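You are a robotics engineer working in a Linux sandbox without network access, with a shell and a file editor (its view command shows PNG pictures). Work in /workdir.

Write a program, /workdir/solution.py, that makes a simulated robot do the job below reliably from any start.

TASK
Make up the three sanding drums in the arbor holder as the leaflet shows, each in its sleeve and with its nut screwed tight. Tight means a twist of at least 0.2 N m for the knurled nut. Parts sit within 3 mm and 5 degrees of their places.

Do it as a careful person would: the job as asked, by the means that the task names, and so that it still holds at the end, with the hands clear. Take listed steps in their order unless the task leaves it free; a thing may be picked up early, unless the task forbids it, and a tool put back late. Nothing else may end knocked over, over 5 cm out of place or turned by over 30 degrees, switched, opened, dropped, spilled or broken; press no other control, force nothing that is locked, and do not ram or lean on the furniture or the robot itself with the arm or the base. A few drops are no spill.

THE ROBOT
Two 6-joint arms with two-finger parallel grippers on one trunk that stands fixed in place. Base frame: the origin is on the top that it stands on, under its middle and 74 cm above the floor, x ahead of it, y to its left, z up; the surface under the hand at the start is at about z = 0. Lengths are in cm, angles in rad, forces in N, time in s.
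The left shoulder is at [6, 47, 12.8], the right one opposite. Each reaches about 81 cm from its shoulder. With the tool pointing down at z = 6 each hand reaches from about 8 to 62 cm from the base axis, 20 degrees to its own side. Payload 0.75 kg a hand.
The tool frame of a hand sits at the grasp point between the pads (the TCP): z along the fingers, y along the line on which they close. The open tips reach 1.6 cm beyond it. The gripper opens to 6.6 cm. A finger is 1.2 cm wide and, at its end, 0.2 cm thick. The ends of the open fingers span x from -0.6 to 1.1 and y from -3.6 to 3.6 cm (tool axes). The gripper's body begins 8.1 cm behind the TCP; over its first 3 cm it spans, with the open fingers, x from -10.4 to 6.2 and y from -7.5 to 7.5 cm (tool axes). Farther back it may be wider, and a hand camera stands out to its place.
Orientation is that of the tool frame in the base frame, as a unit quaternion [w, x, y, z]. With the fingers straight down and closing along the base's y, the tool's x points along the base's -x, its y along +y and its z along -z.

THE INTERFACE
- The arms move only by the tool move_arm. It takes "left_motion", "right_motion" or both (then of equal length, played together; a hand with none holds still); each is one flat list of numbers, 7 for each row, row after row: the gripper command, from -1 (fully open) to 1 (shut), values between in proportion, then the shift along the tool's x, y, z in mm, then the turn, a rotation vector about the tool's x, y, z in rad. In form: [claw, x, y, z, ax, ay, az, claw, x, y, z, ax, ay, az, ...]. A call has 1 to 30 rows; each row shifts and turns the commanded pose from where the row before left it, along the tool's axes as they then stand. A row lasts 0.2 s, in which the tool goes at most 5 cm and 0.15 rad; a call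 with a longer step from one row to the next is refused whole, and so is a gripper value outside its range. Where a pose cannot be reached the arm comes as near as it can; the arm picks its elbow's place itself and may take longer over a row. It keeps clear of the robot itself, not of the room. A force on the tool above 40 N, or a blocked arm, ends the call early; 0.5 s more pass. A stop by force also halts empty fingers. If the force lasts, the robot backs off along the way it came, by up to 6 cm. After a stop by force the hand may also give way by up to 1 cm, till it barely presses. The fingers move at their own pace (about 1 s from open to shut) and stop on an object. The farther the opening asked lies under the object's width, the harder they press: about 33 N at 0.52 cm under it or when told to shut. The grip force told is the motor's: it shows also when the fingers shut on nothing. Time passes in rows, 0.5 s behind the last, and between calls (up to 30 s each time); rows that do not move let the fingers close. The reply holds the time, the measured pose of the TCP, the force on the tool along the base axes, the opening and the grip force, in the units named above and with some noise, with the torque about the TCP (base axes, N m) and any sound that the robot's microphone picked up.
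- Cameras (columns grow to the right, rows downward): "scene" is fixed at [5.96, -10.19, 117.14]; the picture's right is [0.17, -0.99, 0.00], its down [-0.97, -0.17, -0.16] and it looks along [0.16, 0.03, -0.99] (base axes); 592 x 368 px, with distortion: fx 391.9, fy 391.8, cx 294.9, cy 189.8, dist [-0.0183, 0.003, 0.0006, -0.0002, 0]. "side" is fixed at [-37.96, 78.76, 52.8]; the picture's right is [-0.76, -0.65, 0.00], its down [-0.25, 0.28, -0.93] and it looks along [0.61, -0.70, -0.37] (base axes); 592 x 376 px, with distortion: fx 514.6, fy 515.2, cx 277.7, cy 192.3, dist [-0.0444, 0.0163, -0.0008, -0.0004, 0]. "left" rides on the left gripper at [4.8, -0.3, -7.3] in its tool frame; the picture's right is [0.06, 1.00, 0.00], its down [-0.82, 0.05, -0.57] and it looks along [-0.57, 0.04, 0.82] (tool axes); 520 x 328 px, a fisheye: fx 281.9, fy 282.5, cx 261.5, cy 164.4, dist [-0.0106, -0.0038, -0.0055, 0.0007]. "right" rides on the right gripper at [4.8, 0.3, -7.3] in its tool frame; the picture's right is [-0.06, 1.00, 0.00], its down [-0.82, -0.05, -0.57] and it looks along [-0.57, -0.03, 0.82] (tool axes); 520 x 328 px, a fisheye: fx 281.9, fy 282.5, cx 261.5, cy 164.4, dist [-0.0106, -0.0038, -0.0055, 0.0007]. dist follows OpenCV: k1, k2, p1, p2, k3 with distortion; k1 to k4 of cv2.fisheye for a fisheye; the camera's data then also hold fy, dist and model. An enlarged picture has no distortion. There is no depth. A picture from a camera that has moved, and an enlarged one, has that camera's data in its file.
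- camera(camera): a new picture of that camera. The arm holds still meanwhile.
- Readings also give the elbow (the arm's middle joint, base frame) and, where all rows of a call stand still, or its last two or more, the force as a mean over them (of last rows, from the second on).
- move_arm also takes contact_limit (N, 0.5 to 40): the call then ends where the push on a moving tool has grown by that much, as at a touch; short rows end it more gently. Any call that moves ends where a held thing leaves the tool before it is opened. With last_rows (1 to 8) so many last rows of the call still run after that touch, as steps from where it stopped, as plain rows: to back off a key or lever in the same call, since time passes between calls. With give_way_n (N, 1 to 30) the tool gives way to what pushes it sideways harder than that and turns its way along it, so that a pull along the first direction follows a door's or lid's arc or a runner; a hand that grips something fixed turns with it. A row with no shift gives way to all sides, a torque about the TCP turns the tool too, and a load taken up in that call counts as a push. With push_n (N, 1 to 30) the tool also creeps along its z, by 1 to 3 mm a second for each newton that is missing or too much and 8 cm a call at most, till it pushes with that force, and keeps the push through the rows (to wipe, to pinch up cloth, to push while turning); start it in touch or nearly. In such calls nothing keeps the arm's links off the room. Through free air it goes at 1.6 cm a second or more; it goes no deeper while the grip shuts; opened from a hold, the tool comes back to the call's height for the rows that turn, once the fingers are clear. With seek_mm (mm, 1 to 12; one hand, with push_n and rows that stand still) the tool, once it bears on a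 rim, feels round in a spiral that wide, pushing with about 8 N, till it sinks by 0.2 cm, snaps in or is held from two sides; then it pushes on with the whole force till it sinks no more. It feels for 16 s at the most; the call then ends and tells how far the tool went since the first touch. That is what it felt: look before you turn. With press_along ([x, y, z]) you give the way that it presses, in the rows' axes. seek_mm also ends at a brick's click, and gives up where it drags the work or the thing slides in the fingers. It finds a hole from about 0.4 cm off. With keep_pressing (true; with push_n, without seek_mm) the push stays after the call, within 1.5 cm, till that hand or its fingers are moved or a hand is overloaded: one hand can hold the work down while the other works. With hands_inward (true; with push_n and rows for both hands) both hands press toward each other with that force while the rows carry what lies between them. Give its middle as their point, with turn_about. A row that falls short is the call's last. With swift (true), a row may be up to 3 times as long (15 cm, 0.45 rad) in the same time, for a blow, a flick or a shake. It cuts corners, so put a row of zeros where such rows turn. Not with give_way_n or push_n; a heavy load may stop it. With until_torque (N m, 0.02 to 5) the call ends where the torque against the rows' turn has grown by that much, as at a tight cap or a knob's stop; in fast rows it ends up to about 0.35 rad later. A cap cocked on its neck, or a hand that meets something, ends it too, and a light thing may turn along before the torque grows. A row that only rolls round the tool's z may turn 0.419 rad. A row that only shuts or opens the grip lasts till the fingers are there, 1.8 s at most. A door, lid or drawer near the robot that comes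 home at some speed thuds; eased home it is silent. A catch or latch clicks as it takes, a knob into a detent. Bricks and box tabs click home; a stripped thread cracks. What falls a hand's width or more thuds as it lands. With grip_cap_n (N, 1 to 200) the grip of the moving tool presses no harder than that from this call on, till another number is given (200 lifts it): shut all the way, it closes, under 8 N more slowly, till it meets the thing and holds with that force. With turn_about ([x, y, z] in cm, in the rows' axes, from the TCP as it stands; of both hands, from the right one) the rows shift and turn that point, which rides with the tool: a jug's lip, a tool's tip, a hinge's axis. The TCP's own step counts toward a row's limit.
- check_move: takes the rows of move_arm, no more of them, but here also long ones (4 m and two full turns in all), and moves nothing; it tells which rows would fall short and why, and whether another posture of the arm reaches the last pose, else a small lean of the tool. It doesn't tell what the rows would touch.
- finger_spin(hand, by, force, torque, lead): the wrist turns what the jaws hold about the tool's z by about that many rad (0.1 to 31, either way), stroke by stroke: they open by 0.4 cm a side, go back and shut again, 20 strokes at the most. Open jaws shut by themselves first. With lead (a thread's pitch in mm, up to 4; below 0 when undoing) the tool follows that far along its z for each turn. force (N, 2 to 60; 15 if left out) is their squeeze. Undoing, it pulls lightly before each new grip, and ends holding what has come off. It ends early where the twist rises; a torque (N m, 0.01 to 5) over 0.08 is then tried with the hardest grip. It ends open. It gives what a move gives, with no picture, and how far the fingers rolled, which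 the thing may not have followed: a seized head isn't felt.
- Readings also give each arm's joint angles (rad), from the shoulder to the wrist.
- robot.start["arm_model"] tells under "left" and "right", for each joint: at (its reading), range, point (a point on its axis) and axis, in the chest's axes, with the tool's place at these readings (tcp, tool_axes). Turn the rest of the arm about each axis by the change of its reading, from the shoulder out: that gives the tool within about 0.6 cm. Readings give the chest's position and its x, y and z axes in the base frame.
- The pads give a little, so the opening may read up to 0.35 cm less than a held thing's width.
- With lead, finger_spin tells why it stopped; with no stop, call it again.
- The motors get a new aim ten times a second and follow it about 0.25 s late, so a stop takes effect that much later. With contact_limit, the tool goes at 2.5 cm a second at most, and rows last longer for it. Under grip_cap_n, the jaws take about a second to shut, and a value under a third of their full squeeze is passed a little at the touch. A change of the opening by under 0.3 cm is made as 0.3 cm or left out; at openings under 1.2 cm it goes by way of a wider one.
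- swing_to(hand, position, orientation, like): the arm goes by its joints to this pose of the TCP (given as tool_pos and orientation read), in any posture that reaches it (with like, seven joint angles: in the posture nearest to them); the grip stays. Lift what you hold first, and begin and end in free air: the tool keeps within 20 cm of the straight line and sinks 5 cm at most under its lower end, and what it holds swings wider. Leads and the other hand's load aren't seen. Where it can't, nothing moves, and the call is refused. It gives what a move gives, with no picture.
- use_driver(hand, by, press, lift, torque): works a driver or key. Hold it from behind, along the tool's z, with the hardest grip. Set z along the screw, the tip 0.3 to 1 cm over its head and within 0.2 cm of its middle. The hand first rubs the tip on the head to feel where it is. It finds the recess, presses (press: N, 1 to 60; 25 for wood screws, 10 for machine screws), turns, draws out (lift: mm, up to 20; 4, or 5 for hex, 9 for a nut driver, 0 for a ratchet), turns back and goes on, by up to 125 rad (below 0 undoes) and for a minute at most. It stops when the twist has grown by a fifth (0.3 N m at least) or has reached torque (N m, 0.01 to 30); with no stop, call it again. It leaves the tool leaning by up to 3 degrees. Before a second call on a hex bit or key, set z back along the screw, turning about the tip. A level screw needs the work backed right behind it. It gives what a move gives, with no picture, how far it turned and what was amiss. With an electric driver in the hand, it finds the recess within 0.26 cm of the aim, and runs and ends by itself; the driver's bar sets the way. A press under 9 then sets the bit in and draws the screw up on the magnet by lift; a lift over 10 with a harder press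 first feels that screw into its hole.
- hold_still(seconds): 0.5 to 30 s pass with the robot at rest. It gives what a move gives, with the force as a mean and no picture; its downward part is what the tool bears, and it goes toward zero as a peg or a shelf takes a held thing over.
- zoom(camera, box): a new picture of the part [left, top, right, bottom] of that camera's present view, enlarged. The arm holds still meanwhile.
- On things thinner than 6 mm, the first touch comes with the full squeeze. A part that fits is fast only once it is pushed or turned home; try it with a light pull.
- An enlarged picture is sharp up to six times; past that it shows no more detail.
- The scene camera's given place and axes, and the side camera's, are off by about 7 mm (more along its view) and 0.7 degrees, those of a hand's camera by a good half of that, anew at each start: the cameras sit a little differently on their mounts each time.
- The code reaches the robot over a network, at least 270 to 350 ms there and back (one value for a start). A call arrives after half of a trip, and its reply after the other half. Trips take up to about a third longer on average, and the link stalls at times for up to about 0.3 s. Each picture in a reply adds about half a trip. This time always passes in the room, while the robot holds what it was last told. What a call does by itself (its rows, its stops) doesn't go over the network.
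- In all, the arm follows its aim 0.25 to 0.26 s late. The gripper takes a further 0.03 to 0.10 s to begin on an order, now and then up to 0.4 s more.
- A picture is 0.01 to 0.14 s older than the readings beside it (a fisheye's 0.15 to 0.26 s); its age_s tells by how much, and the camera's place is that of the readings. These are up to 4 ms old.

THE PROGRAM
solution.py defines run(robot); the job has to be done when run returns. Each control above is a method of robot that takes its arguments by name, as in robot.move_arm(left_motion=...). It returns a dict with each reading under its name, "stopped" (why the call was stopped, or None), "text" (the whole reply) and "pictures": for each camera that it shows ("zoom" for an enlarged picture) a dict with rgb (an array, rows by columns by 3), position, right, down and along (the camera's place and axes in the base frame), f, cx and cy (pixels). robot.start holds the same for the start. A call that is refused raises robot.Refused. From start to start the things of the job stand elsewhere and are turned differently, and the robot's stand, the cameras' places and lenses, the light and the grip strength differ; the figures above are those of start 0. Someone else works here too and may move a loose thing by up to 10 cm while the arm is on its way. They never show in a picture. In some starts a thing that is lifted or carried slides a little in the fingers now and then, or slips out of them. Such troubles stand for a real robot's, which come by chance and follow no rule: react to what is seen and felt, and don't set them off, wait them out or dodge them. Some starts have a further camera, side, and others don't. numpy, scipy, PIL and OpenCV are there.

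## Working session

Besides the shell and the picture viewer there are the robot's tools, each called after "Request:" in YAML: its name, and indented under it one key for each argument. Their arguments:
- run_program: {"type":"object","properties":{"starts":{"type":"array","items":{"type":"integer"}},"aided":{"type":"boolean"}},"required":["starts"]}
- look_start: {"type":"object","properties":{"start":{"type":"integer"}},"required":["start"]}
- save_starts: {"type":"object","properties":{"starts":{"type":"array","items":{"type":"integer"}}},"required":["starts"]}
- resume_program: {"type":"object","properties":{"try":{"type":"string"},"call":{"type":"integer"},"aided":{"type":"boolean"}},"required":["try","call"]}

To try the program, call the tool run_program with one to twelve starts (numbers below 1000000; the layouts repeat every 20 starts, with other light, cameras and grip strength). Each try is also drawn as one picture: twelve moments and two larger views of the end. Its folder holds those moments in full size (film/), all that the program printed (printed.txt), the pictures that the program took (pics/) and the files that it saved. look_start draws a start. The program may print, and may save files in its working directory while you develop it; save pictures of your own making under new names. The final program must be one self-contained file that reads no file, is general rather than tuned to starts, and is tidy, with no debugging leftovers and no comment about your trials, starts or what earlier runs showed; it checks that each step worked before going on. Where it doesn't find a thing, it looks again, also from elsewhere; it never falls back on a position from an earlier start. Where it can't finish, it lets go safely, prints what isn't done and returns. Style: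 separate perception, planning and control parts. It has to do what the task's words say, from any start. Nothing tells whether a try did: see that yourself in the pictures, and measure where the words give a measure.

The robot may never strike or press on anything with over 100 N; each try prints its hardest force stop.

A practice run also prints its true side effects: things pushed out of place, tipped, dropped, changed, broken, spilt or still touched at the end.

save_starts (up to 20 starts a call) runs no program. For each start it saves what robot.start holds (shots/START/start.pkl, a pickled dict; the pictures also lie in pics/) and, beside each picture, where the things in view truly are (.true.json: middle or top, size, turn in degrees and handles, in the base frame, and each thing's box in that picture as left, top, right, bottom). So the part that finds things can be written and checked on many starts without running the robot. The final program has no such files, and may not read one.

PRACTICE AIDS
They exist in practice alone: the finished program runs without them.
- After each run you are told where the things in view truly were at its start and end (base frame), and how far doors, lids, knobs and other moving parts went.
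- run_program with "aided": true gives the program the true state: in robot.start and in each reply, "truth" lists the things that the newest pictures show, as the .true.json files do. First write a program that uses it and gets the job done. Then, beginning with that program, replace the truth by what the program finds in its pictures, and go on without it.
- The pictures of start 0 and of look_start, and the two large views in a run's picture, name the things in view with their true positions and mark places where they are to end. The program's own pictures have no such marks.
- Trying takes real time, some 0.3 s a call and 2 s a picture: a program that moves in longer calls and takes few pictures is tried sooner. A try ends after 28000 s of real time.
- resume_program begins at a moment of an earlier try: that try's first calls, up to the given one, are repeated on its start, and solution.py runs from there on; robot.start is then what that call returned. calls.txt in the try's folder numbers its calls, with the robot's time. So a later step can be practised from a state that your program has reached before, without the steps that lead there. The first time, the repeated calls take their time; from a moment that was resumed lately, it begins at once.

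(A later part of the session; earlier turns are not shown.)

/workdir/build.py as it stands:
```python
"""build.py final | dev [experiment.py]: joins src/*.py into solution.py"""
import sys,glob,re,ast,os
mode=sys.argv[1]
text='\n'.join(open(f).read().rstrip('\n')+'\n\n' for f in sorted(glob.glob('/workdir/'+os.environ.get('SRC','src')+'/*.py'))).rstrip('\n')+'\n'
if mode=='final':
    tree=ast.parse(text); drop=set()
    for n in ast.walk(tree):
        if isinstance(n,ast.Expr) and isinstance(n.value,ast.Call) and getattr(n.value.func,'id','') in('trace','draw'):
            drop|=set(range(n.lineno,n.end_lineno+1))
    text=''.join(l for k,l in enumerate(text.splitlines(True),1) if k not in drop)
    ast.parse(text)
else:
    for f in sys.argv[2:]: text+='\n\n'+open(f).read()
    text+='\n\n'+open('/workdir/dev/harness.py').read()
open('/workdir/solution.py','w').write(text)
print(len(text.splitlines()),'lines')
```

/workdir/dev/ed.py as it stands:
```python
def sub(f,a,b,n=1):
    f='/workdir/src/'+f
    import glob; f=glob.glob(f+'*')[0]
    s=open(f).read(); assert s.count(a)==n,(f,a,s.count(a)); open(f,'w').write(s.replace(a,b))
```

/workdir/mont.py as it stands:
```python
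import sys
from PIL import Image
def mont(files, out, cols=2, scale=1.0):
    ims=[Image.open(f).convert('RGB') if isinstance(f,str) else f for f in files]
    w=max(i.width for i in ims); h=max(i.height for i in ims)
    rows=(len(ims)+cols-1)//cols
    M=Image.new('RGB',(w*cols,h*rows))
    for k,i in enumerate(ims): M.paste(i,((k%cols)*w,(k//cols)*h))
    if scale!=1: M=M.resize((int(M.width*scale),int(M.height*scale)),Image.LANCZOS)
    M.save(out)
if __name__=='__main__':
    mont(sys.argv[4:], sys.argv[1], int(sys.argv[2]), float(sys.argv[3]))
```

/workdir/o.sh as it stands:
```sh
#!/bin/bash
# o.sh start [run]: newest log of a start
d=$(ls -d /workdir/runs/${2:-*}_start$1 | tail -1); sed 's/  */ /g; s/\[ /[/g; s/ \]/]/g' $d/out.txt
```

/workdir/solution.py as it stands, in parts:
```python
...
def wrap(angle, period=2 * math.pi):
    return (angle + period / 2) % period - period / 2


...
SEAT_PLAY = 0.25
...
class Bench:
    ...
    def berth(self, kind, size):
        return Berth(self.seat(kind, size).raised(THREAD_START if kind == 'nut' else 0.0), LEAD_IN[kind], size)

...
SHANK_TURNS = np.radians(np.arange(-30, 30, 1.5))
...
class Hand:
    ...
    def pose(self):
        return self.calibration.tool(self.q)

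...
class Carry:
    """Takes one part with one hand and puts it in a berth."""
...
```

View /tmp/m.png

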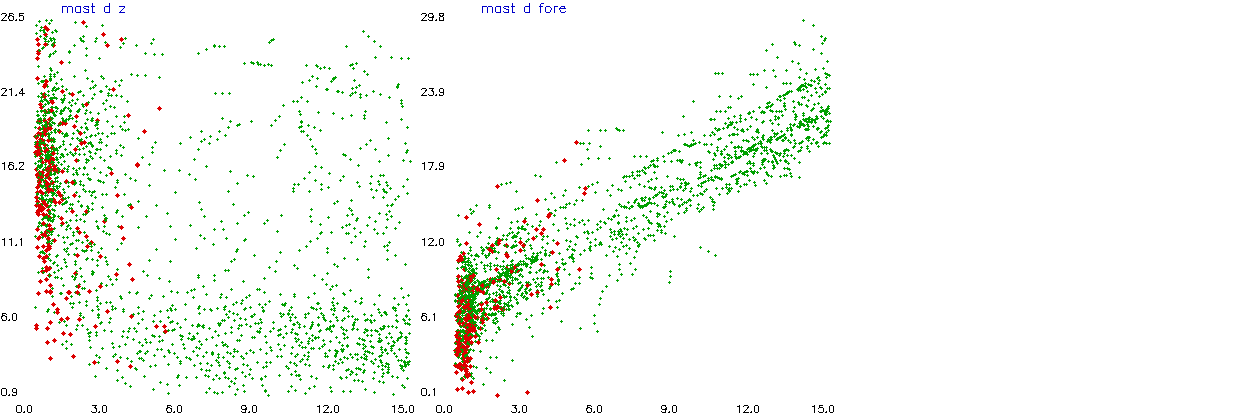

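```bash
cd /workdir && ls runs/034_start55 | grep -E "^v2[01][0-9]_"; python3 mont.py /tmp/m.png 3 0.8 runs/034_start55/v151_040_hold.jpg runs/034_start55/v154_042_hold.jpg runs/034_start55/v164_045_missed.jpg runs/034_start55/v167_046_hold.jpg runs/034_start55/v205_*hold.jpg runs/034_start55/v219_*hold.jpg; sed -n 140,215p src/e_survey.py
```

```text
v200_057_hold.jpg
v201_058_hold.jpg
v202_059_missed.jpg
v205_060_hold.jpg
v206_061_holder.jpg
v215_062_hold.jpg
v216_063_missed.jpg
v219_064_hold.jpg
    pixels = picture.project(points[picture.sees(points, CORES.get(part.shape))])
    return len(pixels) > 4 and low < np.percentile(picture.tint(sample(picture.colours, pixels[:, None])), 25) < high


def standing_sightings(picture, bench):
    """(certainty, shape, pose) of missing parts that seem to stand upright on the table."""
    sightings, kinds = [], {part.shape: part for part in bench.missing() if part.kind != 'arbor'}
    for shape, foot in ring_peaks(picture, list(kinds)):
        if bench.clearance(foot + UP * 0.7) > shape.radius - 0.6 and colours_agree(
                picture, replace(kinds[shape], pose=Pose(foot))):
            fit = fit_shape([picture], shape, Pose(foot), (0.3, 0.3, 0.1, 1e-3, 1e-3, 1e-4),
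                            (0.25, 0.15, 0.1 + shape.roughness))
            sightings.append((certainty(picture, shape, fit, 0.85), shape, fit.pose))
    return sightings


def changed_spots(before, after, bench, step=0.25):
    """Points, 2 cm over the table, at which something unknown has turned up between two sets of tiles."""
    def contrast(picture, colours):
        shades = np.log(picture.colours + 25) - np.log(colours + 25)
        return np.abs(cv2.GaussianBlur(shades - np.median(shades, axis=(0, 1)), (0, 0), 1.2)).max(axis=-1)

    grid = ground_grid(WORK_LOW, WORK_HIGH, step, 2.0)
    new = np.zeros(grid.shape[:2], bool)
    for old, picture in zip(before, after):
        surroundings = cv2.medianBlur(np.uint8(picture.colours), 151).astype(np.float32)
        pixels = picture.project(grid)
        novelty = np.minimum(contrast(picture, old.colours), contrast(picture, surroundings))
        new |= (sample(novelty, pixels) > 0.2) & picture.holds(pixels)
    known = [(part.shape, part.pose) for part in bench.parts if part.pose] + [(LEAFLET, bench.furniture[LEAFLET])]
    for shape, pose in known + [(ARBOR, slot.pose) for slot in bench.slots]:
        new[new.copy()] = ~shape.hides(pose.inner(after[0].pose.p), pose.inner(grid[new]), 0.5)
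    _, labels = cv2.connectedComponents(cv2.dilate(np.uint8(new), np.ones((3, 3))))
    blobs = [grid[new & (labels == label)] for label in range(1, labels.max() + 1)]
    trace('blobs', [(*blob.mean(0)[:2].round(), len(blob) * step ** 2) for blob in blobs if len(blob) > 8])
    return [blob.mean(axis=0) for blob in blobs if 1.0 < len(blob) * step ** 2 < 90]


def note_standing(sightings, bench):
    """Gives missing parts the free places on the table at which they were seen, the surest first."""
    for sureness, shape, pose in sorted(sightings, key=lambda sighting: -sighting[0]):
        takers = [part for part in bench.missing() if part.shape is shape]
        room = bench.clearance(pose.outer(shape.middle) * (1, 1, 0) + UP * 0.7)
        if sureness > 0.6 and takers and room > shape.radius - 0.6:
            takers[0].pose = pose
            trace('found', takers[0], pose, sureness)


def berthed_sightings(picture, bench):
    """(certainty, part, pose) of missing parts that surely are in the rack or on their way into a set."""
    fits = [(part, locate_in_berth(picture, part.shape, berth))
            for part in bench.missing() for berth in bench.berths(part)]
    sightings = [(certainty(picture, part.shape, fit, 0.7), part, fit.pose) for part, fit in fits]
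    trace('   berthed', np.array([s[0] for s in sightings]))
    return [(sureness, part, pose) for sureness, part, pose in sightings
            if sureness > (0.7 if part.kind == 'arbor' else 0.62) and shows_its_colour(picture, part, pose)]


def loose_sightings(pictures, place, bench):
    """(certainty, part, pose) of each missing part as it best fits several pictures of a place."""
    if len(pictures) < 2:
        return []
    for picture in pictures:
        picture.screens += bench.blocks()
    sightings = []
    for part in {part.shape: part for part in bench.missing()}.values():
        sureness, pose = locate_loose(pictures, part.shape, place, bench.levels(place))
        draw('loose', pictures[-1], [(part.shape, pose)])
        if any(shows_its_colour(picture, part, pose) for picture in pictures):
            sightings.append((sureness, part, pose))
    return sightings
```

View /tmp/m.png

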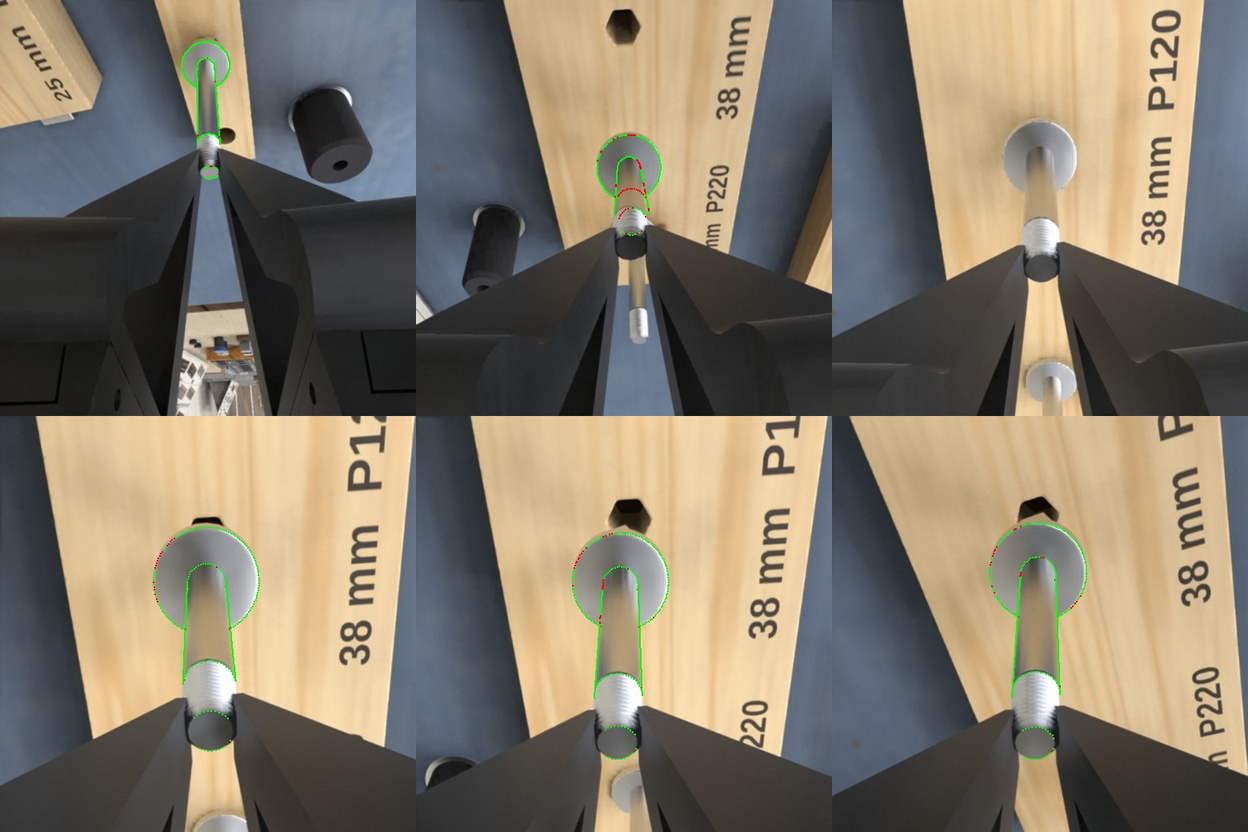

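```bash
cd /workdir && sed -n 215,391p src/b_shapes.py
```

```text
DRUM_HEIGHT, FLANGE, SLEEVE_HEIGHT, NUT_HEIGHT = 5.3, 0.2, 5.0, 1.4
DRUM_RADII = dict(zip(SIZES, (1.25, 1.9, 2.5)))


def drum_shape(radius):
    flange, shoulder, top, bore = radius + 0.245, DRUM_HEIGHT - 0.3, radius - 0.2, 0.44
    return Turned([(0, flange), (FLANGE, flange), (FLANGE, radius), (shoulder, radius), (DRUM_HEIGHT, top)], bore,
                  [(FLANGE, flange), (FLANGE, radius), (shoulder, radius), (DRUM_HEIGHT, top), (DRUM_HEIGHT, bore)],
                  [(0, flange), (0, bore)], [(FLANGE, shoulder, radius)], 0.1)


def sleeve_shape(radius):
    inner, outer = radius + 0.04, radius + 0.247
    return Turned([(0, outer), (SLEEVE_HEIGHT, outer)], inner,
                  [(0, outer), (SLEEVE_HEIGHT, outer), (SLEEVE_HEIGHT, inner)],
                  [(0, inner)], [(0, SLEEVE_HEIGHT, outer)], 0.12)


ARBOR = Turned([(0, 0.4), (SHANK_BEVEL, 0.48), (SHANK, 0.48), (SHANK, 1.1), (2.66, 1.1), (2.66, SHAFT_RADIUS),
                (8.92, SHAFT_RADIUS), (9.04, 0.31), (ARBOR_HEIGHT, 0.3)], -1.0,
               [(2.67, 1.095), (COLLAR_TOP, SHAFT_RADIUS), (7.757, SHAFT_RADIUS), (ARBOR_HEIGHT, 0.3)],
               [(SHANK, 1.095)], [(COLLAR_TOP, 8.9, SHAFT_RADIUS)], 0.05)
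DRUMS = {size: drum_shape(radius) for size, radius in DRUM_RADII.items()}
SLEEVES = {size: sleeve_shape(radius) for size, radius in DRUM_RADII.items()}
NUT = Turned([(0, 0.95), (0.4, 0.95), (0.4, 1.3), (1.33, 1.3), (NUT_HEIGHT, 1.23)], 0.435,
             [(0, 0.95), (0.4, 1.31), (NUT_HEIGHT, 1.23), (NUT_HEIGHT, 0.435)],
             [(0, 0.435), (0.4, 0.95)], [(0.4, 1.3, 1.31)], 0.07, 0.08)
CORES = {SLEEVES[size]: DRUMS[size] for size in SIZES}

# How far a part goes in or on, from where it meets what takes it; a nut, till it rests on its thread.
LEAD_IN = {'arbor': SHANK, 'drum': ARBOR_HEIGHT - COLLAR_TOP, 'sleeve': DRUM_HEIGHT - FLANGE, 'nut': 0.48}
THREAD_START, THREAD_LEAD = 0.72, 0.125
SEAT_PLAY = 0.25

MAST = (Turned([(0, 5.2), (5, 5.2)]), Turned([(0, 4.2), (70, 4.2)]))
ARM_BASE = Ball(UP * 5.5, 12.2)     # the robot keeps its hand out of this, round the arm's foot

# The gripper in its tool frame.  A finger, by sections: z, x from, x to, inner face, outer face.
FULL_GAP, FINGERTIPS = 6.6, (0.28, 0, 1.2)
FINGER = np.array([(1.6, -0.2, 0.8, 0, 0.2), (0, -0.5, 1.1, 0.08, 0.9), (-1.5, -0.8, 1.5, 0.16, 1.6),
                   (-4, -1.6, 2.3, 0.35, 2.8), (-6.4, -2.6, 2.6, 0.8, 2.8), (-8.1, -2.6, 2.6, 0.8, 2.8)])
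GRIPPER_BLOCKS = [((-2.6, -7.5, -11.5), (2.6, 7.5, -8.1)), ((-10.4, -2.8, -15.5), (-2.6, 2.8, -9)),
                  ((2.6, -1.6, -10.5), (6.2, 1.6, -7)), ((-3.5, -3.5, -23), (3.5, 3.5, -11.5))]


def finger_points(gap, side, sections=FINGER):
    return np.array([(x, side * (gap / 2 + y), z) for z, x0, x1, y0, y1 in sections
                     for x in (x0, x1) for y in (y0, y1)])


def block_points(low, high, spacing=1.8):
    """Points all over the faces of a box."""
    ticks = [np.linspace(a, b, int((b - a) / spacing) + 2) for a, b in zip(low, high)]
    points = np.stack(np.meshgrid(*ticks), axis=-1).reshape(-1, 3)
    return points[np.any(np.isclose(points, low) | np.isclose(points, high), axis=1)]


@dataclass(eq=False)
class Part:
    """A part of the sets; the pose is that of the middle of its foot, or None while it is missing."""
    kind: str
    size: str
    shape: Turned
    pose: Pose = None
    fitted: bool = False
    tight: bool = False
    last_places: tuple = ()
    mishaps: list = field(default_factory=list)

    def __str__(self):
        return f'{self.size} {self.kind}'.strip()

    @property
    def fallen(self):
        return self.pose is not None and self.pose.tilt > 0.5

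    def lose(self, *places):
        self.pose, self.last_places, self.fitted = None, places, False
        if self.kind in ('arbor', 'nut'):
            self.size = ''


@dataclass
class Berth:
    """A place for a part: its pose there, how deep it goes in or on, and the set that it then belongs to."""
    pose: Pose
    depth: float = 0.0
    size: str = ''

    def height_of(self, pose):
        return pose.p[2] - self.pose.p[2]

    def has(self, pose):
        """Whether a part at this pose is in the berth."""
        return np.linalg.norm(self.pose.inner(pose.p)[:2]) < 0.5 and -1.0 < self.height_of(pose) < SEAT_PLAY + 0.1


class Bench:
    """What is known to stand on the table."""

    def __init__(self):
        self.furniture, self.mast, self.slots = {}, Pose(), []
        self.parts = [part for size in SIZES for part in (
            Part('arbor', '', ARBOR), Part('drum', size, DRUMS[size]),
            Part('sleeve', size, SLEEVES[size]), Part('nut', '', NUT))]

    @property
    def holder(self):
        return self.furniture[HOLDER]

    def furnish(self, holder, rack, leaflet):
        """Takes in the furniture; the arbors are expected in the rack."""
        self.furniture = {HOLDER: holder, LUGS: holder, RACK: rack, LEAFLET: leaflet}
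        self.slots = [Berth(rack @ slot, SHANK) for slot in RACK_SLOTS]
        for arbor, slot in zip([part for part in self.parts if part.kind == 'arbor'], self.slots):
            arbor.pose = slot.pose

    def note(self, part, pose):
        """Takes in where a part was seen; one that is on its seat is fitted."""
        for berth in self.berths(part):
            if berth.has(pose) and berth.size:
                part.size, part.fitted, part.mishaps = berth.size, True, []
            elif berth.has(pose):
                berth.pose = Pose(pose.p)
        part.pose = pose

    def missing(self):
        return [part for part in self.parts if part.pose is None]

    def blocks(self):
        return [(block, self.furniture[block]) for block in (HOLDER, RACK)]

    def solids(self, without=()):
        return (list(self.furniture.items()) + [(shape, self.mast) for shape in MAST]
                + [(part.shape, part.pose) for part in self.parts if part.pose and part not in without])

    def clearance(self, points, without=()):
        """How far points are from all that stands on the table."""
        return np.min([shape.distance(pose.inner(points)) for shape, pose in self.solids(without)], axis=0)

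    def levels(self, place):
        """About how high a part may rest near a place: on the table, on a block, or on top of a set."""
        blocks = [2.6 for block, pose in self.blocks() if block.distance(pose.inner(place)) < 6]
        tops = [part.pose.p[2] + DRUM_HEIGHT for part in self.parts
                if part.fitted and part.kind == 'drum' and np.linalg.norm((part.pose.p - place)[:2]) < 3]
        return [0.5, *blocks[:1], *tops]

    def depth_of(self, part):
        """How far a part must be lifted to come out of, or off, what it stands in or on."""
        heights = np.arange(0, 9, 0.1)
        return heights[np.argmax(self.clearance(part.pose.p + heights[:, None] * UP, [part]) > 0)]

    def stack(self, size):
        return {part.kind: part for part in self.parts if part.fitted and part.size == size}

    def lacking(self, kind):
        """The sizes whose sets still lack this kind of part."""
        return [size for size in SIZES if kind not in self.stack(size)]

    def seat(self, kind, size):
        """Where a part of the set of this size belongs."""
        if kind == 'arbor':
            return self.holder @ Pose((0, HOLES[size], HOLDER_TOP - SHANK))
        height = {'drum': 0.0, 'sleeve': FLANGE, 'nut': DRUM_HEIGHT}[kind]
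        return self.stack(size)['arbor'].pose @ Pose(UP * (COLLAR_TOP + height))

    def berth(self, kind, size):
        return Berth(self.seat(kind, size).raised(THREAD_START if kind == 'nut' else 0.0), LEAD_IN[kind], size)

    def free_slots(self, part):
        return [slot for slot in self.slots
                if part.kind == 'arbor' and self.clearance(slot.pose.p + UP * 6, [part]) > 1]

    def berths(self, part):
        """All places off the table that are ready for a part."""
        return self.free_slots(part) + [self.berth(part.kind, size) for size in SIZES if part.size in ('', size)
                                        and len(self.stack(size)) == KINDS.index(part.kind)]
```

```bash
cd /workdir && for s in 52 58; do ./o.sh $s 034 | grep -B18 -m1 -E "MISSED 0\.[345]" | cut -c1-170; echo; done
```

```text
[1016 1596s] left -0.005
[1020 1602s] sight nut <[10.01 -11.97 -0.01] tilt 0.1 yaw -0> moved [0.01 0.03 -0.01] 218 233
[1020 1602s] ===== nut large right 0.000 0.038
[1020 1602s] way 37 0.082
[1023 1607s] sight nut <[9.99 -11.94 0.01] tilt 0.1 yaw 0> moved [-0.02 0.03 0.02] 195 230
[1026 1612s] settle 3 [0.05 0.11 -0.38]
[1027 1612s] sight nut <[9.99 -11.99 0.1] tilt 0.2 yaw 0> moved [0. -0.05 0.09] 198 230
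[1030 1617s] settle 2 [-0.95 -0.25 -1.14]
[1031 1619s] gap 2.460 width 2.600
[1033 1621s] hold nut [0.15 0.66 -0.86 -0.05 0.31 -0.] 169 172 0.983 gap 2.460
[1033 1621s] way 37 0.697
[1035 1627s] hold nut [-0.08 0.03 -2.26 0.05 0.16 0.] 166 168 0.988 gap 2.460
[1036 1627s] holder 0.067 [-0.06 -0.05 0.21 -0.03 -0.02 -0.01] 88 96
[1038 1630s] settle 2 [-1.38 0.08 2.09]
[1039 1632s] lower [-2.94 -4.34 1.26] F [-1. 0.5 1.6]
[1040 1633s] lower [-1.01 -1.59 0.33] F [-0.1 0.7 11.]
[1041 1633s] hold nut [0.04 -0.05 0.19 0.08 -0.4 -0.] 163 169 0.964 gap 2.460
[1041 1633s] left 0.532
[1041 1633s] MISSED 0.532

[400 683s] way 1 0.000
[403 688s] sight nut <[18.98 -20.17 0.17] tilt 0.1 yaw -0> moved [-0.02 -0.08 0.2] 183 229
[404 690s] settle 1 [-0.28 -0.08 -0.09]
[405 690s] sight nut <[18.93 -20.2 0.14] tilt 0.1 yaw -0> moved [-0.04 -0.03 -0.03] 196 229
[409 696s] settle 3 [0.08 -0.55 -1.27]
[410 698s] gap 2.460 width 2.600
[412 700s] hold nut [-0.73 0.81 -0.98 -0.17 0.39 0.] 169 173 0.977 gap 2.460
[412 700s] way 1 0.000
[414 706s] hold nut [-0.14 0.05 0.04 0.06 0.49 0.] 169 174 0.971 gap 2.460
[415 706s] holder 0.070 [-0.19 -0.33 0.19 -0. -0.02 0.02] 80 83
[416 708s] settle 1 [0.12 -0.07 3.23]
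[417 710s] lower [0.4 -0.46 6.71] F [1.1 0. 2.1]
[418 711s] lower [0.5 0.3 1.89] F [1.1 1.1 1.6]
[419 712s] lower [1.19 1.19 -1.02] F [3.6 4.3 8.6]
[420 713s] lower [1.21 1.32 -0.94] F [3.5 3.8 8.7]
[421 714s] lower [1.66 1.87 -1.17] F [1.8 2.6 10.9]
[422 714s] hold nut [0.28 -0.01 0.44 0.01 -0. 0.] 167 173 0.965 gap 2.460
[422 714s] left 0.407
[422 714s] MISSED 0.407
```

```bash
cd /workdir && PYTHONPATH=dev python3 - <<'EOF'
from ed import sub
sub('h_', """        self.turn_scores = np.zeros(len(SHANK_TURNS))

""", """        self.turn_scores, self.failed_turns = np.zeros(len(SHANK_TURNS)), []

    @property
    def turn(self):
        \"\"\"How a held arbor's hexagon is turned; while it is hidden, the guess farthest from those that failed.\"\"\"
        apart = np.min([np.abs(wrap(SHANK_TURNS - turn, math.pi / 3)) for turn in self.failed_turns] or [0], axis=0)
        return SHANK_TURNS[np.argmax(self.turn_scores + 0.01 * apart)]

""")
sub('h_', "math.degrees(SHANK_TURNS[self.turn_scores.argmax()])", "math.degrees(self.turn)")
sub('h_', "berth.pose.yaw - yaw - SHANK_TURNS[self.turn_scores.argmax()], math.pi / 3)", "berth.pose.yaw - yaw - self.turn, math.pi / 3)")
sub('h_', """        \"\"\"Gets the part into its berth; a sleeve, at least so far that it slides on by its weight.\"\"\"
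        enough = berth.depth - 1.6 if self.part.kind == 'sleeve' and berth.size else SEAT_PLAY
""", """        \"\"\"Gets the part into its berth; a sleeve, at least so far that it slides on by its weight.\"\"\"
        play = berth.depth - 1.6 if self.part.kind == 'sleeve' else SEAT_PLAY
""")
sub('h_', """            if left < enough:
                return
""", """            if left < (play if berth.depth else TABLE_PLAY):
                return
            self.failed_turns.append(self.turn)
""")
sub('b_', "SEAT_PLAY = 0.25\n", "SEAT_PLAY, TABLE_PLAY = 0.25, 0.7     # how far over its place a part may seem to be when it is down\n")
EOF
python3 build.py final && python3 dev/lint.py | grep -v "unused local" | head; python3 - <<'EOF'
import sys; sys.path.insert(0,'/workdir')
import solution as s, numpy as np
c=s.Carry.__new__(s.Carry); c.turn_scores=np.zeros(len(s.SHANK_TURNS)); c.failed_turns=[]
for k in range(7):
    print(np.degrees(c.turn)); c.failed_turns.append(c.turn)
EOF
python3 build.py dev
```

```text
2367 lines
stored, never read: set()
unknown attrs: {'max', 'append', 'move_arm', 'items', 'Refused', 'copy', 'zoom', 'T', 'swing_to'}
long lines: []
-29.999999999999996
0.0
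14.999999999999998
-14.999999999999998
-22.5
-7.499999999999999
7.499999999999999
2466 lines
```

Request:
run_program:
  starts: [53,61,63,64,65,66,67,68,69,70,71,72]
  aided: true

```text
start 53: the program ran to its end; ended at 1908 s after 1203 calls; force stops 0; side effects: none; picture: runs/038_start53/film.png
truly, at the start (base frame, cm): arbor middle [25.5, 12.0, 5.0], turned -90.0 degrees; small rubber drum middle [20.9, 24.0, 2.7], turned -102.0 degrees; small sanding sleeve middle [49.7, -18.2, 2.5], turned 103.0 degrees; arbor middle [25.5, 6.5, 5.0], turned -73.0 degrees; medium rubber drum middle [48.6, 10.9, 2.7], turned -107.0 degrees; medium sanding sleeve middle [51.6, -27.1, 2.5], turned 139.0 degrees; arbor middle [25.5, 1.0, 5.0], turned -56.0 degrees; large rubber drum middle [24.2, -10.6, 2.7], turned -31.0 degrees; large sanding sleeve middle [40.3, -27.2, 2.5], turned -101.0 degrees; knurled nut middle [48.8, -6.8, 0.7], turned -92.0 degrees; knurled nut middle [25.5, -32.5, 0.7], turned 76.0 degrees; knurled nut middle [19.1, -36.8, 0.7], turned -146.0 degrees; leaflet middle [65.1, 0.0, 13.3], turned -87.0 degrees
truly, at the end (base frame, cm): arbor middle [37.6, 3.5, 5.4], turned -91.0 degrees; small rubber drum middle [37.6, 3.5, 6.1], turned -111.0 degrees; small sanding sleeve middle [37.6, 3.4, 6.2], turned 137.0 degrees; arbor middle [37.6, -6.0, 5.4], turned -157.0 degrees; medium rubber drum middle [37.6, -6.0, 6.2], turned -136.0 degrees; medium sanding sleeve middle [37.5, -6.1, 6.2], turned 155.0 degrees; arbor middle [37.6, -15.5, 5.4], turned -91.0 degrees; large rubber drum middle [37.5, -15.5, 6.1], turned -55.0 degrees; large sanding sleeve middle [37.6, -15.6, 6.2], turned -92.0 degrees; knurled nut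 middle [37.6, 3.5, 9.5], turned -17.0 degrees; knurled nut middle [37.6, -15.5, 9.5], turned 73.0 degrees; knurled nut middle [37.6, -6.0, 9.5], turned -139.0 degrees; locker door middle [32.0, -96.2, 3.7], turned -93.0 degrees; locker door middle [13.0, -96.2, 3.7], turned -88.0 degrees
The three sanding drums are made up.

start 61: the program ran to its end; ended at 3794 s after 2693 calls; force stops 0; side effects: none; picture: runs/038_start61/film.png
truly, at the start (base frame, cm): arbor middle [25.5, 17.0, 5.0], turned -90.0 degrees; small rubber drum middle [55.0, 28.5, 2.7], turned -80.0 degrees; small sanding sleeve middle [11.8, -21.3, 2.5], turned 37.0 degrees; arbor middle [25.5, 11.5, 5.0], turned -73.0 degrees; medium rubber drum middle [40.4, 26.4, 2.7], turned 144.0 degrees; medium sanding sleeve middle [51.0, -4.7, 2.5], turned -12.0 degrees; arbor middle [25.5, 6.0, 5.0], turned -56.0 degrees; large rubber drum middle [11.5, 10.8, 2.7], turned 90.0 degrees; large sanding sleeve middle [24.3, -7.1, 2.5], turned -40.0 degrees; knurled nut middle [34.1, 25.0, 0.7], turned 107.0 degrees; knurled nut middle [32.0, -18.9, 0.7], turned -166.0 degrees; knurled nut middle [25.9, -24.4, 0.7], turned 162.0 degrees; leaflet middle [65.9, -0.8, 13.3], turned -91.0 degrees
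truly, at the end (base frame, cm): arbor middle [37.6, 8.5, 5.4], turned -90.0 degrees; small rubber drum middle [37.6, 8.5, 6.1], turned -114.0 degrees; small sanding sleeve middle [37.6, 8.5, 6.2], turned -10.0 degrees; arbor middle [37.6, -1.0, 5.4], turned -37.0 degrees; medium rubber drum middle [37.6, -1.0, 6.1], turned 106.0 degrees; medium sanding sleeve middle [37.6, -1.0, 6.2], turned -21.0 degrees; arbor middle [37.6, -10.5, 5.4], turned -94.0 degrees; large rubber drum middle [37.6, -10.5, 6.1], turned 51.0 degrees; large sanding sleeve middle [37.6, -10.5, 6.2], turned -58.0 degrees; knurled nut middle [37.6, 8.5, 9.5], turned 77.0 degrees; knurled nut middle [37.6, -10.5, 9.5], turned 140.0 degrees; knurled nut middle [37.6, -1.0, 9.5], turned 151.0 degrees; locker door middle [32.0, -91.2, 3.7], turned -93.0 degrees; locker door middle [13.0, -91.2, 3.7], turned -88.0 degrees
The three sanding drums are made up.

start 63: the program ran to its end; ended at 1748 s after 1121 calls; force stops 0; side effects: none; picture: runs/038_start63/film.png
truly, at the start (base frame, cm): arbor middle [10.5, 12.0, 5.0], turned -90.0 degrees; small rubber drum middle [34.8, 13.9, 2.7], turned -171.0 degrees; small sanding sleeve middle [30.7, -11.4, 2.5], turned -8.0 degrees; arbor middle [10.5, 6.5, 5.0], turned -73.0 degrees; medium rubber drum middle [32.8, -0.3, 2.7], turned 108.0 degrees; medium sanding sleeve middle [7.8, -20.2, 2.5], turned -4.0 degrees; arbor middle [10.5, 1.0, 5.0], turned -56.0 degrees; large rubber drum middle [22.1, 22.8, 2.7], turned -167.0 degrees; large sanding sleeve middle [22.2, -28.5, 2.5], turned -10.0 degrees; knurled nut middle [26.0, 15.5, 0.7], turned -146.0 degrees; knurled nut middle [9.1, -8.7, 0.7], turned 55.0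 degrees; knurled nut middle [33.5, -22.9, 0.7], turned 95.0 degrees; leaflet middle [49.7, -5.7, 13.3], turned -95.0 degrees
truly, at the end (base frame, cm): arbor middle [22.6, -15.5, 5.4], turned -153.0 degrees; small rubber drum middle [22.6, 3.5, 6.1], turned -18.0 degrees; small sanding sleeve middle [22.6, 3.5, 6.2], turned 73.0 degrees; arbor middle [22.6, 3.5, 5.4], turned 89.0 degrees; medium rubber drum middle [22.6, -6.0, 6.1], turned 91.0 degrees; medium sanding sleeve middle [22.6, -6.1, 6.2], turned -22.0 degrees; arbor middle [22.6, -6.0, 5.4], turned 27.0 degrees; large rubber drum middle [22.6, -15.4, 6.1], turned 53.0 degrees; large sanding sleeve middle [22.6, -15.5, 6.2], turned -65.0 degrees; knurled nut middle [22.6, -6.0, 9.5], turned -174.0 degrees; knurled nut middle [22.6, -15.5, 9.5], turned 65.0 degrees; knurled nut middle [22.6, 3.5, 9.5], turned -78.0 degrees; locker door middle [17.0, -96.2, 3.7], turned -93.0 degrees
The three sanding drums are made up.

start 64: the program ran to its end; ended at 2529 s after 1738 calls; force stops 0; side effects: none; picture: runs/038_start64/film.png
truly, at the start (base frame, cm): arbor middle [25.5, 22.0, 5.0], turned -90.0 degrees; small rubber drum middle [23.8, 36.7, 2.7], turned -50.0 degrees; small sanding sleeve middle [48.9, -4.1, 2.5], turned -2.0 degrees; arbor middle [25.5, 16.5, 5.0], turned -73.0 degrees; medium rubber drum middle [46.7, 4.2, 2.7], turned -170.0 degrees; medium sanding sleeve middle [44.2, -25.9, 2.5], turned -111.0 degrees; arbor middle [25.5, 11.0, 5.0], turned -56.0 degrees; large rubber drum middle [38.7, 33.3, 2.7], turned 20.0 degrees; large sanding sleeve middle [35.6, -27.7, 2.5], turned 173.0 degrees; knurled nut middle [29.2, -27.7, 0.7], turned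 -163.0 degrees; knurled nut middle [23.1, 3.3, 0.7], turned 97.0 degrees; knurled nut middle [18.7, -13.0, 0.7], turned -55.0 degrees; leaflet middle [64.1, 3.0, 13.3], turned -92.0 degrees
truly, at the end (base frame, cm): arbor middle [37.6, 13.5, 5.4], turned -92.0 degrees; small rubber drum middle [37.6, 13.6, 6.1], turned -84.0 degrees; small sanding sleeve middle [37.5, 13.5, 6.2], turned 6.0 degrees; arbor middle [37.6, 4.0, 5.4], turned -91.0 degrees; medium rubber drum middle [37.6, 4.0, 6.1], turned 110.0 degrees; medium sanding sleeve middle [37.6, 3.9, 6.2], turned -102.0 degrees; arbor middle [37.6, -5.5, 5.4], turned -95.0 degrees; large rubber drum middle [37.6, -5.5, 6.2], turned -21.0 degrees; large sanding sleeve middle [37.6, -5.5, 6.2], turned -174.0 degrees; knurled nut middle [37.6, 13.5, 9.5], turned -101.0 degrees; knurled nut middle [37.6, 4.0, 9.5], turned 72.0 degrees; knurled nut middle [37.6, -5.5, 9.5], turned -74.0 degrees; locker door middle [32.0, -86.2, 3.7], turned -93.0 degrees; locker door middle [13.0, -86.2, 3.7], turned -88.0 degrees
The three sanding drums are made up.

start 65: the program ran to its end; ended at 1664 s after 1071 calls; force stops 0; side effects: none; picture: runs/038_start65/film.png
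truly, at the start (base frame, cm): arbor middle [10.5, 22.0, 5.0], turned -90.0 degrees; small rubber drum middle [9.9, 30.8, 2.7], turned -27.0 degrees; small sanding sleeve middle [33.1, -4.3, 2.5], turned 14.0 degrees; arbor middle [10.5, 16.5, 5.0], turned -73.0 degrees; medium rubber drum middle [30.4, 25.0, 2.7], turned -165.0 degrees; medium sanding sleeve middle [7.2, -8.3, 2.5], turned -84.0 degrees; arbor middle [10.5, 11.0, 5.0], turned -56.0 degrees; large rubber drum middle [34.9, 12.6, 2.7], turned -67.0 degrees; large sanding sleeve middle [11.6, 0.8, 2.5], turned 143.0 degrees; knurled nut middle [16.4, 27.5, 0.7], turned -37.0 degrees; knurled nut middle [27.5, -14.5, 0.7], turned -32.0 degrees; knurled nut middle [25.3, -23.8, 0.7], turned 42.0 degrees
truly, at the end (base frame, cm): arbor middle [22.6, 13.5, 5.4], turned 154.0 degrees; small rubber drum middle [22.6, 13.5, 6.1], turned 82.0 degrees; small sanding sleeve middle [22.6, 13.5, 6.2], turned -97.0 degrees; arbor middle [22.6, -5.5, 5.4], turned -93.0 degrees; medium rubber drum middle [22.6, 4.0, 6.2], turned 161.0 degrees; medium sanding sleeve middle [22.6, 4.0, 6.2], turned -111.0 degrees; arbor middle [22.6, 4.0, 5.4], turned -95.0 degrees; large rubber drum middle [22.7, -5.5, 6.1], turned 168.0 degrees; large sanding sleeve middle [22.7, -5.5, 6.2], turned 134.0 degrees; knurled nut middle [22.6, 13.5, 9.5], turned -166.0 degrees; knurled nut middle [22.6, -5.5, 9.5], turned -121.0 degrees; knurled nut middle [22.6, 4.0, 9.5], turned 46.0 degrees; locker door middle [17.0, -86.2, 3.7], turned -93.0 degrees; stile middle [33.0, -95.9, 0.9], turned 1.0 degrees
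The three sanding drums are made up.

start 66: the program ran to its end; ended at 2079 s after 1324 calls; force stops 0; side effects: none; picture: runs/038_start66/film.png
truly, at the start (base frame, cm): arbor middle [15.5, 22.0, 5.0], turned -90.0 degrees; small rubber drum middle [33.8, 24.9, 2.7], turned -153.0 degrees; small sanding sleeve middle [6.1, 7.3, 2.5], turned -178.0 degrees; arbor middle [15.5, 16.5, 5.0], turned -73.0 degrees; medium rubber drum middle [33.0, 34.9, 2.7], turned -95.0 degrees; medium sanding sleeve middle [35.2, 0.4, 2.5], turned 33.0 degrees; arbor middle [15.5, 11.0, 5.0], turned -56.0 degrees; large rubber drum middle [23.6, 26.1, 2.7], turned 89.0 degrees; large sanding sleeve middle [12.6, -27.0, 2.5], turned 71.0 degrees; knurled nut middle [31.2, -18.9, 0.7], turned -60.0 degrees; knurled nut middle [17.9, 1.4, 0.7], turned 103.0 degrees; knurled nut middle [27.0, -28.0, 0.7], turned 19.0 degrees; leaflet middle [51.8, 2.1, 13.3], turned -89.0 degrees
truly, at the end (base frame, cm): arbor middle [27.6, 13.5, 5.4], turned -89.0 degrees; small rubber drum middle [27.6, 13.5, 6.1], turned -172.0 degrees; small sanding sleeve middle [27.7, 13.5, 6.2], turned -156.0 degrees; arbor middle [27.6, -5.5, 5.4], turned -91.0 degrees; medium rubber drum middle [27.6, 4.0, 6.2], turned -146.0 degrees; medium sanding sleeve middle [27.5, 4.1, 6.2], turned 119.0 degrees; arbor middle [27.6, 4.0, 5.4], turned -97.0 degrees; large rubber drum middle [27.6, -5.5, 6.1], turned 65.0 degrees; large sanding sleeve middle [27.6, -5.5, 6.2], turned 55.0 degrees; knurled nut middle [27.6, 4.0, 9.5], turned -49.0 degrees; knurled nut middle [27.6, 13.5, 9.5], turned -128.0 degrees; knurled nut middle [27.6, -5.5, 9.5], turned 32.0 degrees;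 locker door middle [22.0, -86.2, 3.7], turned -93.0 degrees; locker door middle [3.0, -86.2, 3.7], turned -88.0 degrees; stile middle [38.0, -95.9, 0.9], turned 1.0 degrees
The three sanding drums are made up.

start 67: the program ran to its end; ended at 2144 s after 1456 calls; force stops 0; side effects: none; picture: runs/038_start67/film.png
truly, at the start (base frame, cm): arbor middle [15.5, 12.0, 5.0], turned -90.0 degrees; small rubber drum middle [34.0, 12.8, 2.7], turned -78.0 degrees; small sanding sleeve middle [35.2, -31.4, 2.5], turned 167.0 degrees; arbor middle [15.5, 6.5, 5.0], turned -73.0 degrees; medium rubber drum middle [45.5, 25.1, 2.7], turned -43.0 degrees; medium sanding sleeve middle [26.3, -29.9, 2.5], turned 51.0 degrees; arbor middle [15.5, 1.0, 5.0], turned -56.0 degrees; large rubber drum middle [43.2, 13.0, 2.7], turned -76.0 degrees; large sanding sleeve middle [16.8, -32.7, 2.5], turned 176.0 degrees; knurled nut middle [15.2, -6.7, 0.7], turned -120.0 degrees; knurled nut middle [37.0, 1.9, 0.7], turned -3.0 degrees; knurled nut middle [22.7, -44.3, 0.7], turned 34.0 degrees; leaflet middle [53.4, -16.7, 13.3], turned -83.0 degrees
truly, at the end (base frame, cm): arbor middle [27.6, -6.0, 5.4], turned -94.0 degrees; small rubber drum middle [27.6, 3.5, 6.1], turned -100.0 degrees; small sanding sleeve middle [27.6, 3.5, 6.2], turned -178.0 degrees; arbor middle [27.6, 3.5, 5.4], turned -35.0 degrees; medium rubber drum middle [27.7, -6.0, 6.1], turned -90.0 degrees; medium sanding sleeve middle [27.6, -6.0, 6.2], turned 69.0 degrees; arbor middle [27.6, -15.5, 5.4], turned -97.0 degrees; large rubber drum middle [27.6, -15.4, 6.1], turned -76.0 degrees; large sanding sleeve middle [27.7, -15.5, 6.2], turned 36.0 degrees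; knurled nut middle [27.6, 3.5, 9.5], turned -117.0 degrees; knurled nut middle [27.6, -6.0, 9.5], turned 6.0 degrees; knurled nut middle [27.6, -15.5, 9.5], turned 56.0 degrees; locker door middle [22.0, -96.2, 3.7], turned -93.0 degrees
The three sanding drums are made up.

start 68: the program ran to its end; ended at 3895 s after 2770 calls; force stops 0; side effects: none; picture: runs/038_start68/film.png
truly, at the start (base frame, cm): arbor middle [25.5, 22.0, 5.0], turned -90.0 degrees; small rubber drum middle [44.8, 22.4, 2.7], turned -55.0 degrees; small sanding sleeve middle [25.9, -10.5, 2.5], turned 34.0 degrees; arbor middle [25.5, 16.5, 5.0], turned -73.0 degrees; medium rubber drum middle [30.4, 28.7, 2.7], turned 170.0 degrees; medium sanding sleeve middle [48.5, -22.3, 2.5], turned -151.0 degrees; arbor middle [25.5, 11.0, 5.0], turned -56.0 degrees; large rubber drum middle [25.0, 42.2, 2.7], turned -44.0 degrees; large sanding sleeve middle [46.7, -41.4, 2.5], turned 141.0 degrees; knurled nut middle [32.7, -23.4, 0.7], turned -87.0 degrees; knurled nut middle [47.7, 13.2, 0.7], turned 80.0 degrees; knurled nut middle [50.8, -30.6, 0.7], turned 11.0 degrees; leaflet middle [64.7, 2.6, 13.3], turned -93.0 degrees
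truly, at the end (base frame, cm): arbor middle [37.6, -5.5, 5.4], turned -94.0 degrees; small rubber drum middle [37.6, 13.6, 6.1], turned -78.0 degrees; small sanding sleeve middle [37.6, 13.5, 6.2], turned 48.0 degrees; arbor middle [37.6, 13.5, 5.4], turned -93.0 degrees; medium rubber drum middle [37.6, 4.0, 6.1], turned 147.0 degrees; medium sanding sleeve middle [37.6, 4.0, 6.2], turned -131.0 degrees; arbor middle [37.6, 4.0, 5.4], turned -32.0 degrees; large rubber drum middle [37.6, -5.5, 6.2], turned 41.0 degrees; large sanding sleeve middle [37.6, -5.6, 6.2], turned 147.0 degrees; knurled nut middle [37.6, 13.5, 9.5], turned -33.0 degrees; knurled nut middle [37.6, 4.0, 9.5], turned 54.0 degrees; knurled nut middle [37.6, -5.5, 9.5], turned 32.0 degrees; locker door middle [32.0, -86.2, 3.7], turned -93.0 degrees; locker door middle [13.0, -86.2, 3.7], turned -88.0 degrees
The three sanding drums are made up.

start 69: the program ran to its end; ended at 1557 s after 1024 calls; force stops 0; side effects: none; picture: runs/038_start69/film.png
truly, at the start (base frame, cm): arbor middle [20.5, 27.0, 5.0], turned -90.0 degrees; small rubber drum middle [42.5, 32.6, 2.7], turned 113.0 degrees; small sanding sleeve middle [27.3, -13.0, 2.5], turned 18.0 degrees; arbor middle [20.5, 21.5, 5.0], turned -73.0 degrees; medium rubber drum middle [25.6, 39.3, 2.7], turned 72.0 degrees; medium sanding sleeve middle [33.3, -31.7, 2.5], turned -51.0 degrees; arbor middle [20.5, 16.0, 5.0], turned -56.0 degrees; large rubber drum middle [44.4, 6.5, 2.7], turned 151.0 degrees; large sanding sleeve middle [36.1, -18.8, 2.5], turned 154.0 degrees; knurled nut middle [24.2, -22.3, 0.7], turned 41.0 degrees; knurled nut middle [16.0, -12.1, 0.7], turned -99.0 degrees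; knurled nut middle [20.2, 9.8, 0.7], turned 16.0 degrees; locker door middle [27.0, -81.2, 3.7], turned -93.0 degrees
truly, at the end (base frame, cm): arbor middle [32.6, 18.5, 5.4], turned 154.0 degrees; small rubber drum middle [32.6, 18.5, 6.1], turned -33.0 degrees; small sanding sleeve middle [32.7, 18.5, 6.2], turned -80.0 degrees; arbor middle [32.6, 9.0, 5.4], turned -33.0 degrees; medium rubber drum middle [32.6, 9.0, 6.2], turned 31.0 degrees; medium sanding sleeve middle [32.6, 8.9, 6.2], turned -22.0 degrees; arbor middle [32.6, -0.5, 5.4], turned -90.0 degrees; large rubber drum middle [32.6, -0.5, 6.2], turned 75.0 degrees; large sanding sleeve middle [32.6, -0.5, 6.2], turned 108.0 degrees; knurled nut middle [32.6, 18.5, 9.5], turned -26.0 degrees; knurled nut middle [32.6, -0.5, 9.5], turned 177.0 degrees; knurled nut middle [32.6, 9.0, 9.5], turned 27.0 degrees; locker door middle [27.0, -81.2, 3.7], turned -93.0 degrees; locker door middle [8.0, -81.2, 3.7], turned -88.0 degrees; stile middle [43.0, -90.9, 0.9], turned 1.0 degrees
The three sanding drums are made up.

start 70: the program ran to its end; ended at 1534 s after 1011 calls; force stops 0; side effects: none; picture: runs/038_start70/film.png
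truly, at the start (base frame, cm): arbor middle [15.5, 12.0, 5.0], turned -90.0 degrees; small rubber drum middle [40.9, 9.0, 2.7], turned 59.0 degrees; small sanding sleeve middle [0.2, -17.5, 2.5], turned 19.0 degrees; arbor middle [15.5, 6.5, 5.0], turned -73.0 degrees; medium rubber drum middle [33.1, 20.7, 2.7], turned 34.0 degrees; medium sanding sleeve middle [15.7, -36.3, 2.5], turned 43.0 degrees; arbor middle [15.5, 1.0, 5.0], turned -56.0 degrees; large rubber drum middle [38.1, -5.5, 2.7], turned -81.0 degrees; large sanding sleeve middle [29.1, -26.2, 2.5], turned -132.0 degrees; knurled nut middle [38.3, -13.8, 0.7], turned 104.0 degrees; knurled nut middle [44.1, -32.7, 0.7], turned 112.0 degrees; knurled nut middle [36.3, -38.2, 0.7], turned 57.0 degrees; leaflet middle [55.8, -6.1, 13.3], turned -90.0 degrees
truly, at the end (base frame, cm): arbor middle [27.6, -6.0, 5.4], turned -151.0 degrees; small rubber drum middle [27.6, 3.6, 6.1], turned 38.0 degrees; small sanding sleeve middle [27.6, 3.5, 6.2], turned -22.0 degrees; arbor middle [27.6, 3.5, 5.4], turned -92.0 degrees; medium rubber drum middle [27.6, -5.9, 6.1], turned -12.0 degrees; medium sanding sleeve middle [27.5, -6.0, 6.2], turned 56.0 degrees; arbor middle [27.6, -15.5, 5.4], turned -152.0 degrees; large rubber drum middle [27.6, -15.5, 6.1], turned -133.0 degrees; large sanding sleeve middle [27.6, -15.5, 6.2], turned 177.0 degrees; knurled nut middle [27.6, -15.5, 9.5], turned 40.0 degrees; knurled nut middle [27.6, -6.0, 9.5], turned 159.0 degrees; knurled nut middle [27.6, 3.5, 9.5], turned 97.0 degrees; locker door middle [22.0, -96.2, 3.7], turned -93.0 degrees
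The three sanding drums are made up.

start 71: the program ran to its end; ended at 2170 s after 1436 calls; force stops 0; side effects: none; picture: runs/038_start71/film.png
truly, at the start (base frame, cm): arbor middle [25.5, 17.0, 5.0], turned -90.0 degrees; small rubber drum middle [24.1, 28.0, 2.7], turned -58.0 degrees; small sanding sleeve middle [47.9, -9.5, 2.5], turned 2.0 degrees; arbor middle [25.5, 11.5, 5.0], turned -73.0 degrees; medium rubber drum middle [49.4, 6.1, 2.7], turned -117.0 degrees; medium sanding sleeve middle [25.1, -10.1, 2.5], turned 30.0 degrees; arbor middle [25.5, 6.0, 5.0], turned -56.0 degrees; large rubber drum middle [54.3, 25.3, 2.7], turned 91.0 degrees; large sanding sleeve middle [12.7, -15.7, 2.5], turned 64.0 degrees; knurled nut middle [19.6, -3.5, 0.7], turned 114.0 degrees; knurled nut middle [45.5, -0.6, 0.7], turned -147.0 degrees; knurled nut middle [33.8, -36.3, 0.7], turned -6.0 degrees; leaflet middle [64.2, -3.5, 13.3], turned -89.0 degrees
truly, at the end (base frame, cm): arbor middle [37.6, 8.5, 5.4], turned -97.0 degrees; small rubber drum middle [37.7, 8.5, 6.1], turned -79.0 degrees; small sanding sleeve middle [37.6, 8.5, 6.2], turned -38.0 degrees; arbor middle [37.6, -1.0, 5.4], turned -31.0 degrees; medium rubber drum middle [37.6, -1.0, 6.1], turned -137.0 degrees; medium sanding sleeve middle [37.6, -1.1, 6.2], turned 17.0 degrees; arbor middle [37.6, -10.5, 5.4], turned -95.0 degrees; large rubber drum middle [37.6, -10.5, 6.2], turned 48.0 degrees; large sanding sleeve middle [37.6, -10.5, 6.2], turned 29.0 degrees; knurled nut middle [37.6, -10.5, 9.5], turned 86.0 degrees; knurled nut middle [37.6, 8.5, 9.5], turned -115.0 degrees; knurled nut middle [37.6, -1.0, 9.5], turned 25.0 degrees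; locker door middle [32.0, -91.2, 3.7], turned -93.0 degrees; locker door middle [13.0, -91.2, 3.7], turned -88.0 degrees
The three sanding drums are made up.

start 72: the program ran to its end; ended at 2160 s after 1417 calls; force stops 0; side effects: none; picture: runs/038_start72/film.png
truly, at the start (base frame, cm): arbor middle [15.5, 12.0, 5.0], turned -90.0 degrees; small rubber drum middle [34.9, 32.7, 2.7], turned -3.0 degrees; small sanding sleeve middle [35.3, -18.8, 2.5], turned 99.0 degrees; arbor middle [15.5, 6.5, 5.0], turned -73.0 degrees; medium rubber drum middle [12.0, 18.6, 2.7], turned 7.0 degrees; medium sanding sleeve middle [26.5, -31.2, 2.5], turned -50.0 degrees; arbor middle [15.5, 1.0, 5.0], turned -56.0 degrees; large rubber drum middle [38.2, 9.8, 2.7], turned 28.0 degrees; large sanding sleeve middle [38.5, -33.0, 2.5], turned -4.0 degrees; knurled nut middle [34.4, -12.8, 0.7], turned 146.0 degrees; knurled nut middle [9.0, -10.4, 0.7], turned 20.0 degrees; knurled nut middle [22.2, -37.8, 0.7], turned -88.0 degrees; leaflet middle [54.8, -4.4, 13.3], turned -92.0 degrees
truly, at the end (base frame, cm): arbor middle [27.6, -6.0, 5.4], turned -154.0 degrees; small rubber drum middle [27.6, 3.5, 6.1], turned -169.0 degrees; small sanding sleeve middle [27.5, 3.6, 6.2], turned -102.0 degrees; arbor middle [27.6, 3.5, 5.4], turned -155.0 degrees; medium rubber drum middle [27.6, -6.0, 6.1], turned -49.0 degrees; medium sanding sleeve middle [27.5, -5.9, 6.2], turned -97.0 degrees; arbor middle [27.6, -15.5, 5.4], turned 147.0 degrees; large rubber drum middle [27.6, -15.5, 6.2], turned -93.0 degrees; large sanding sleeve middle [27.6, -15.5, 6.2], turned -103.0 degrees; knurled nut middle [27.6, -6.0, 9.5], turned -32.0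 degrees; knurled nut middle [27.6, 3.5, 9.5], turned -136.0 degrees; knurled nut middle [27.6, -15.5, 9.5], turned 163.0 degrees; locker door middle [22.0, -96.2, 3.7], turned -93.0 degrees
The three sanding drums are made up.
```

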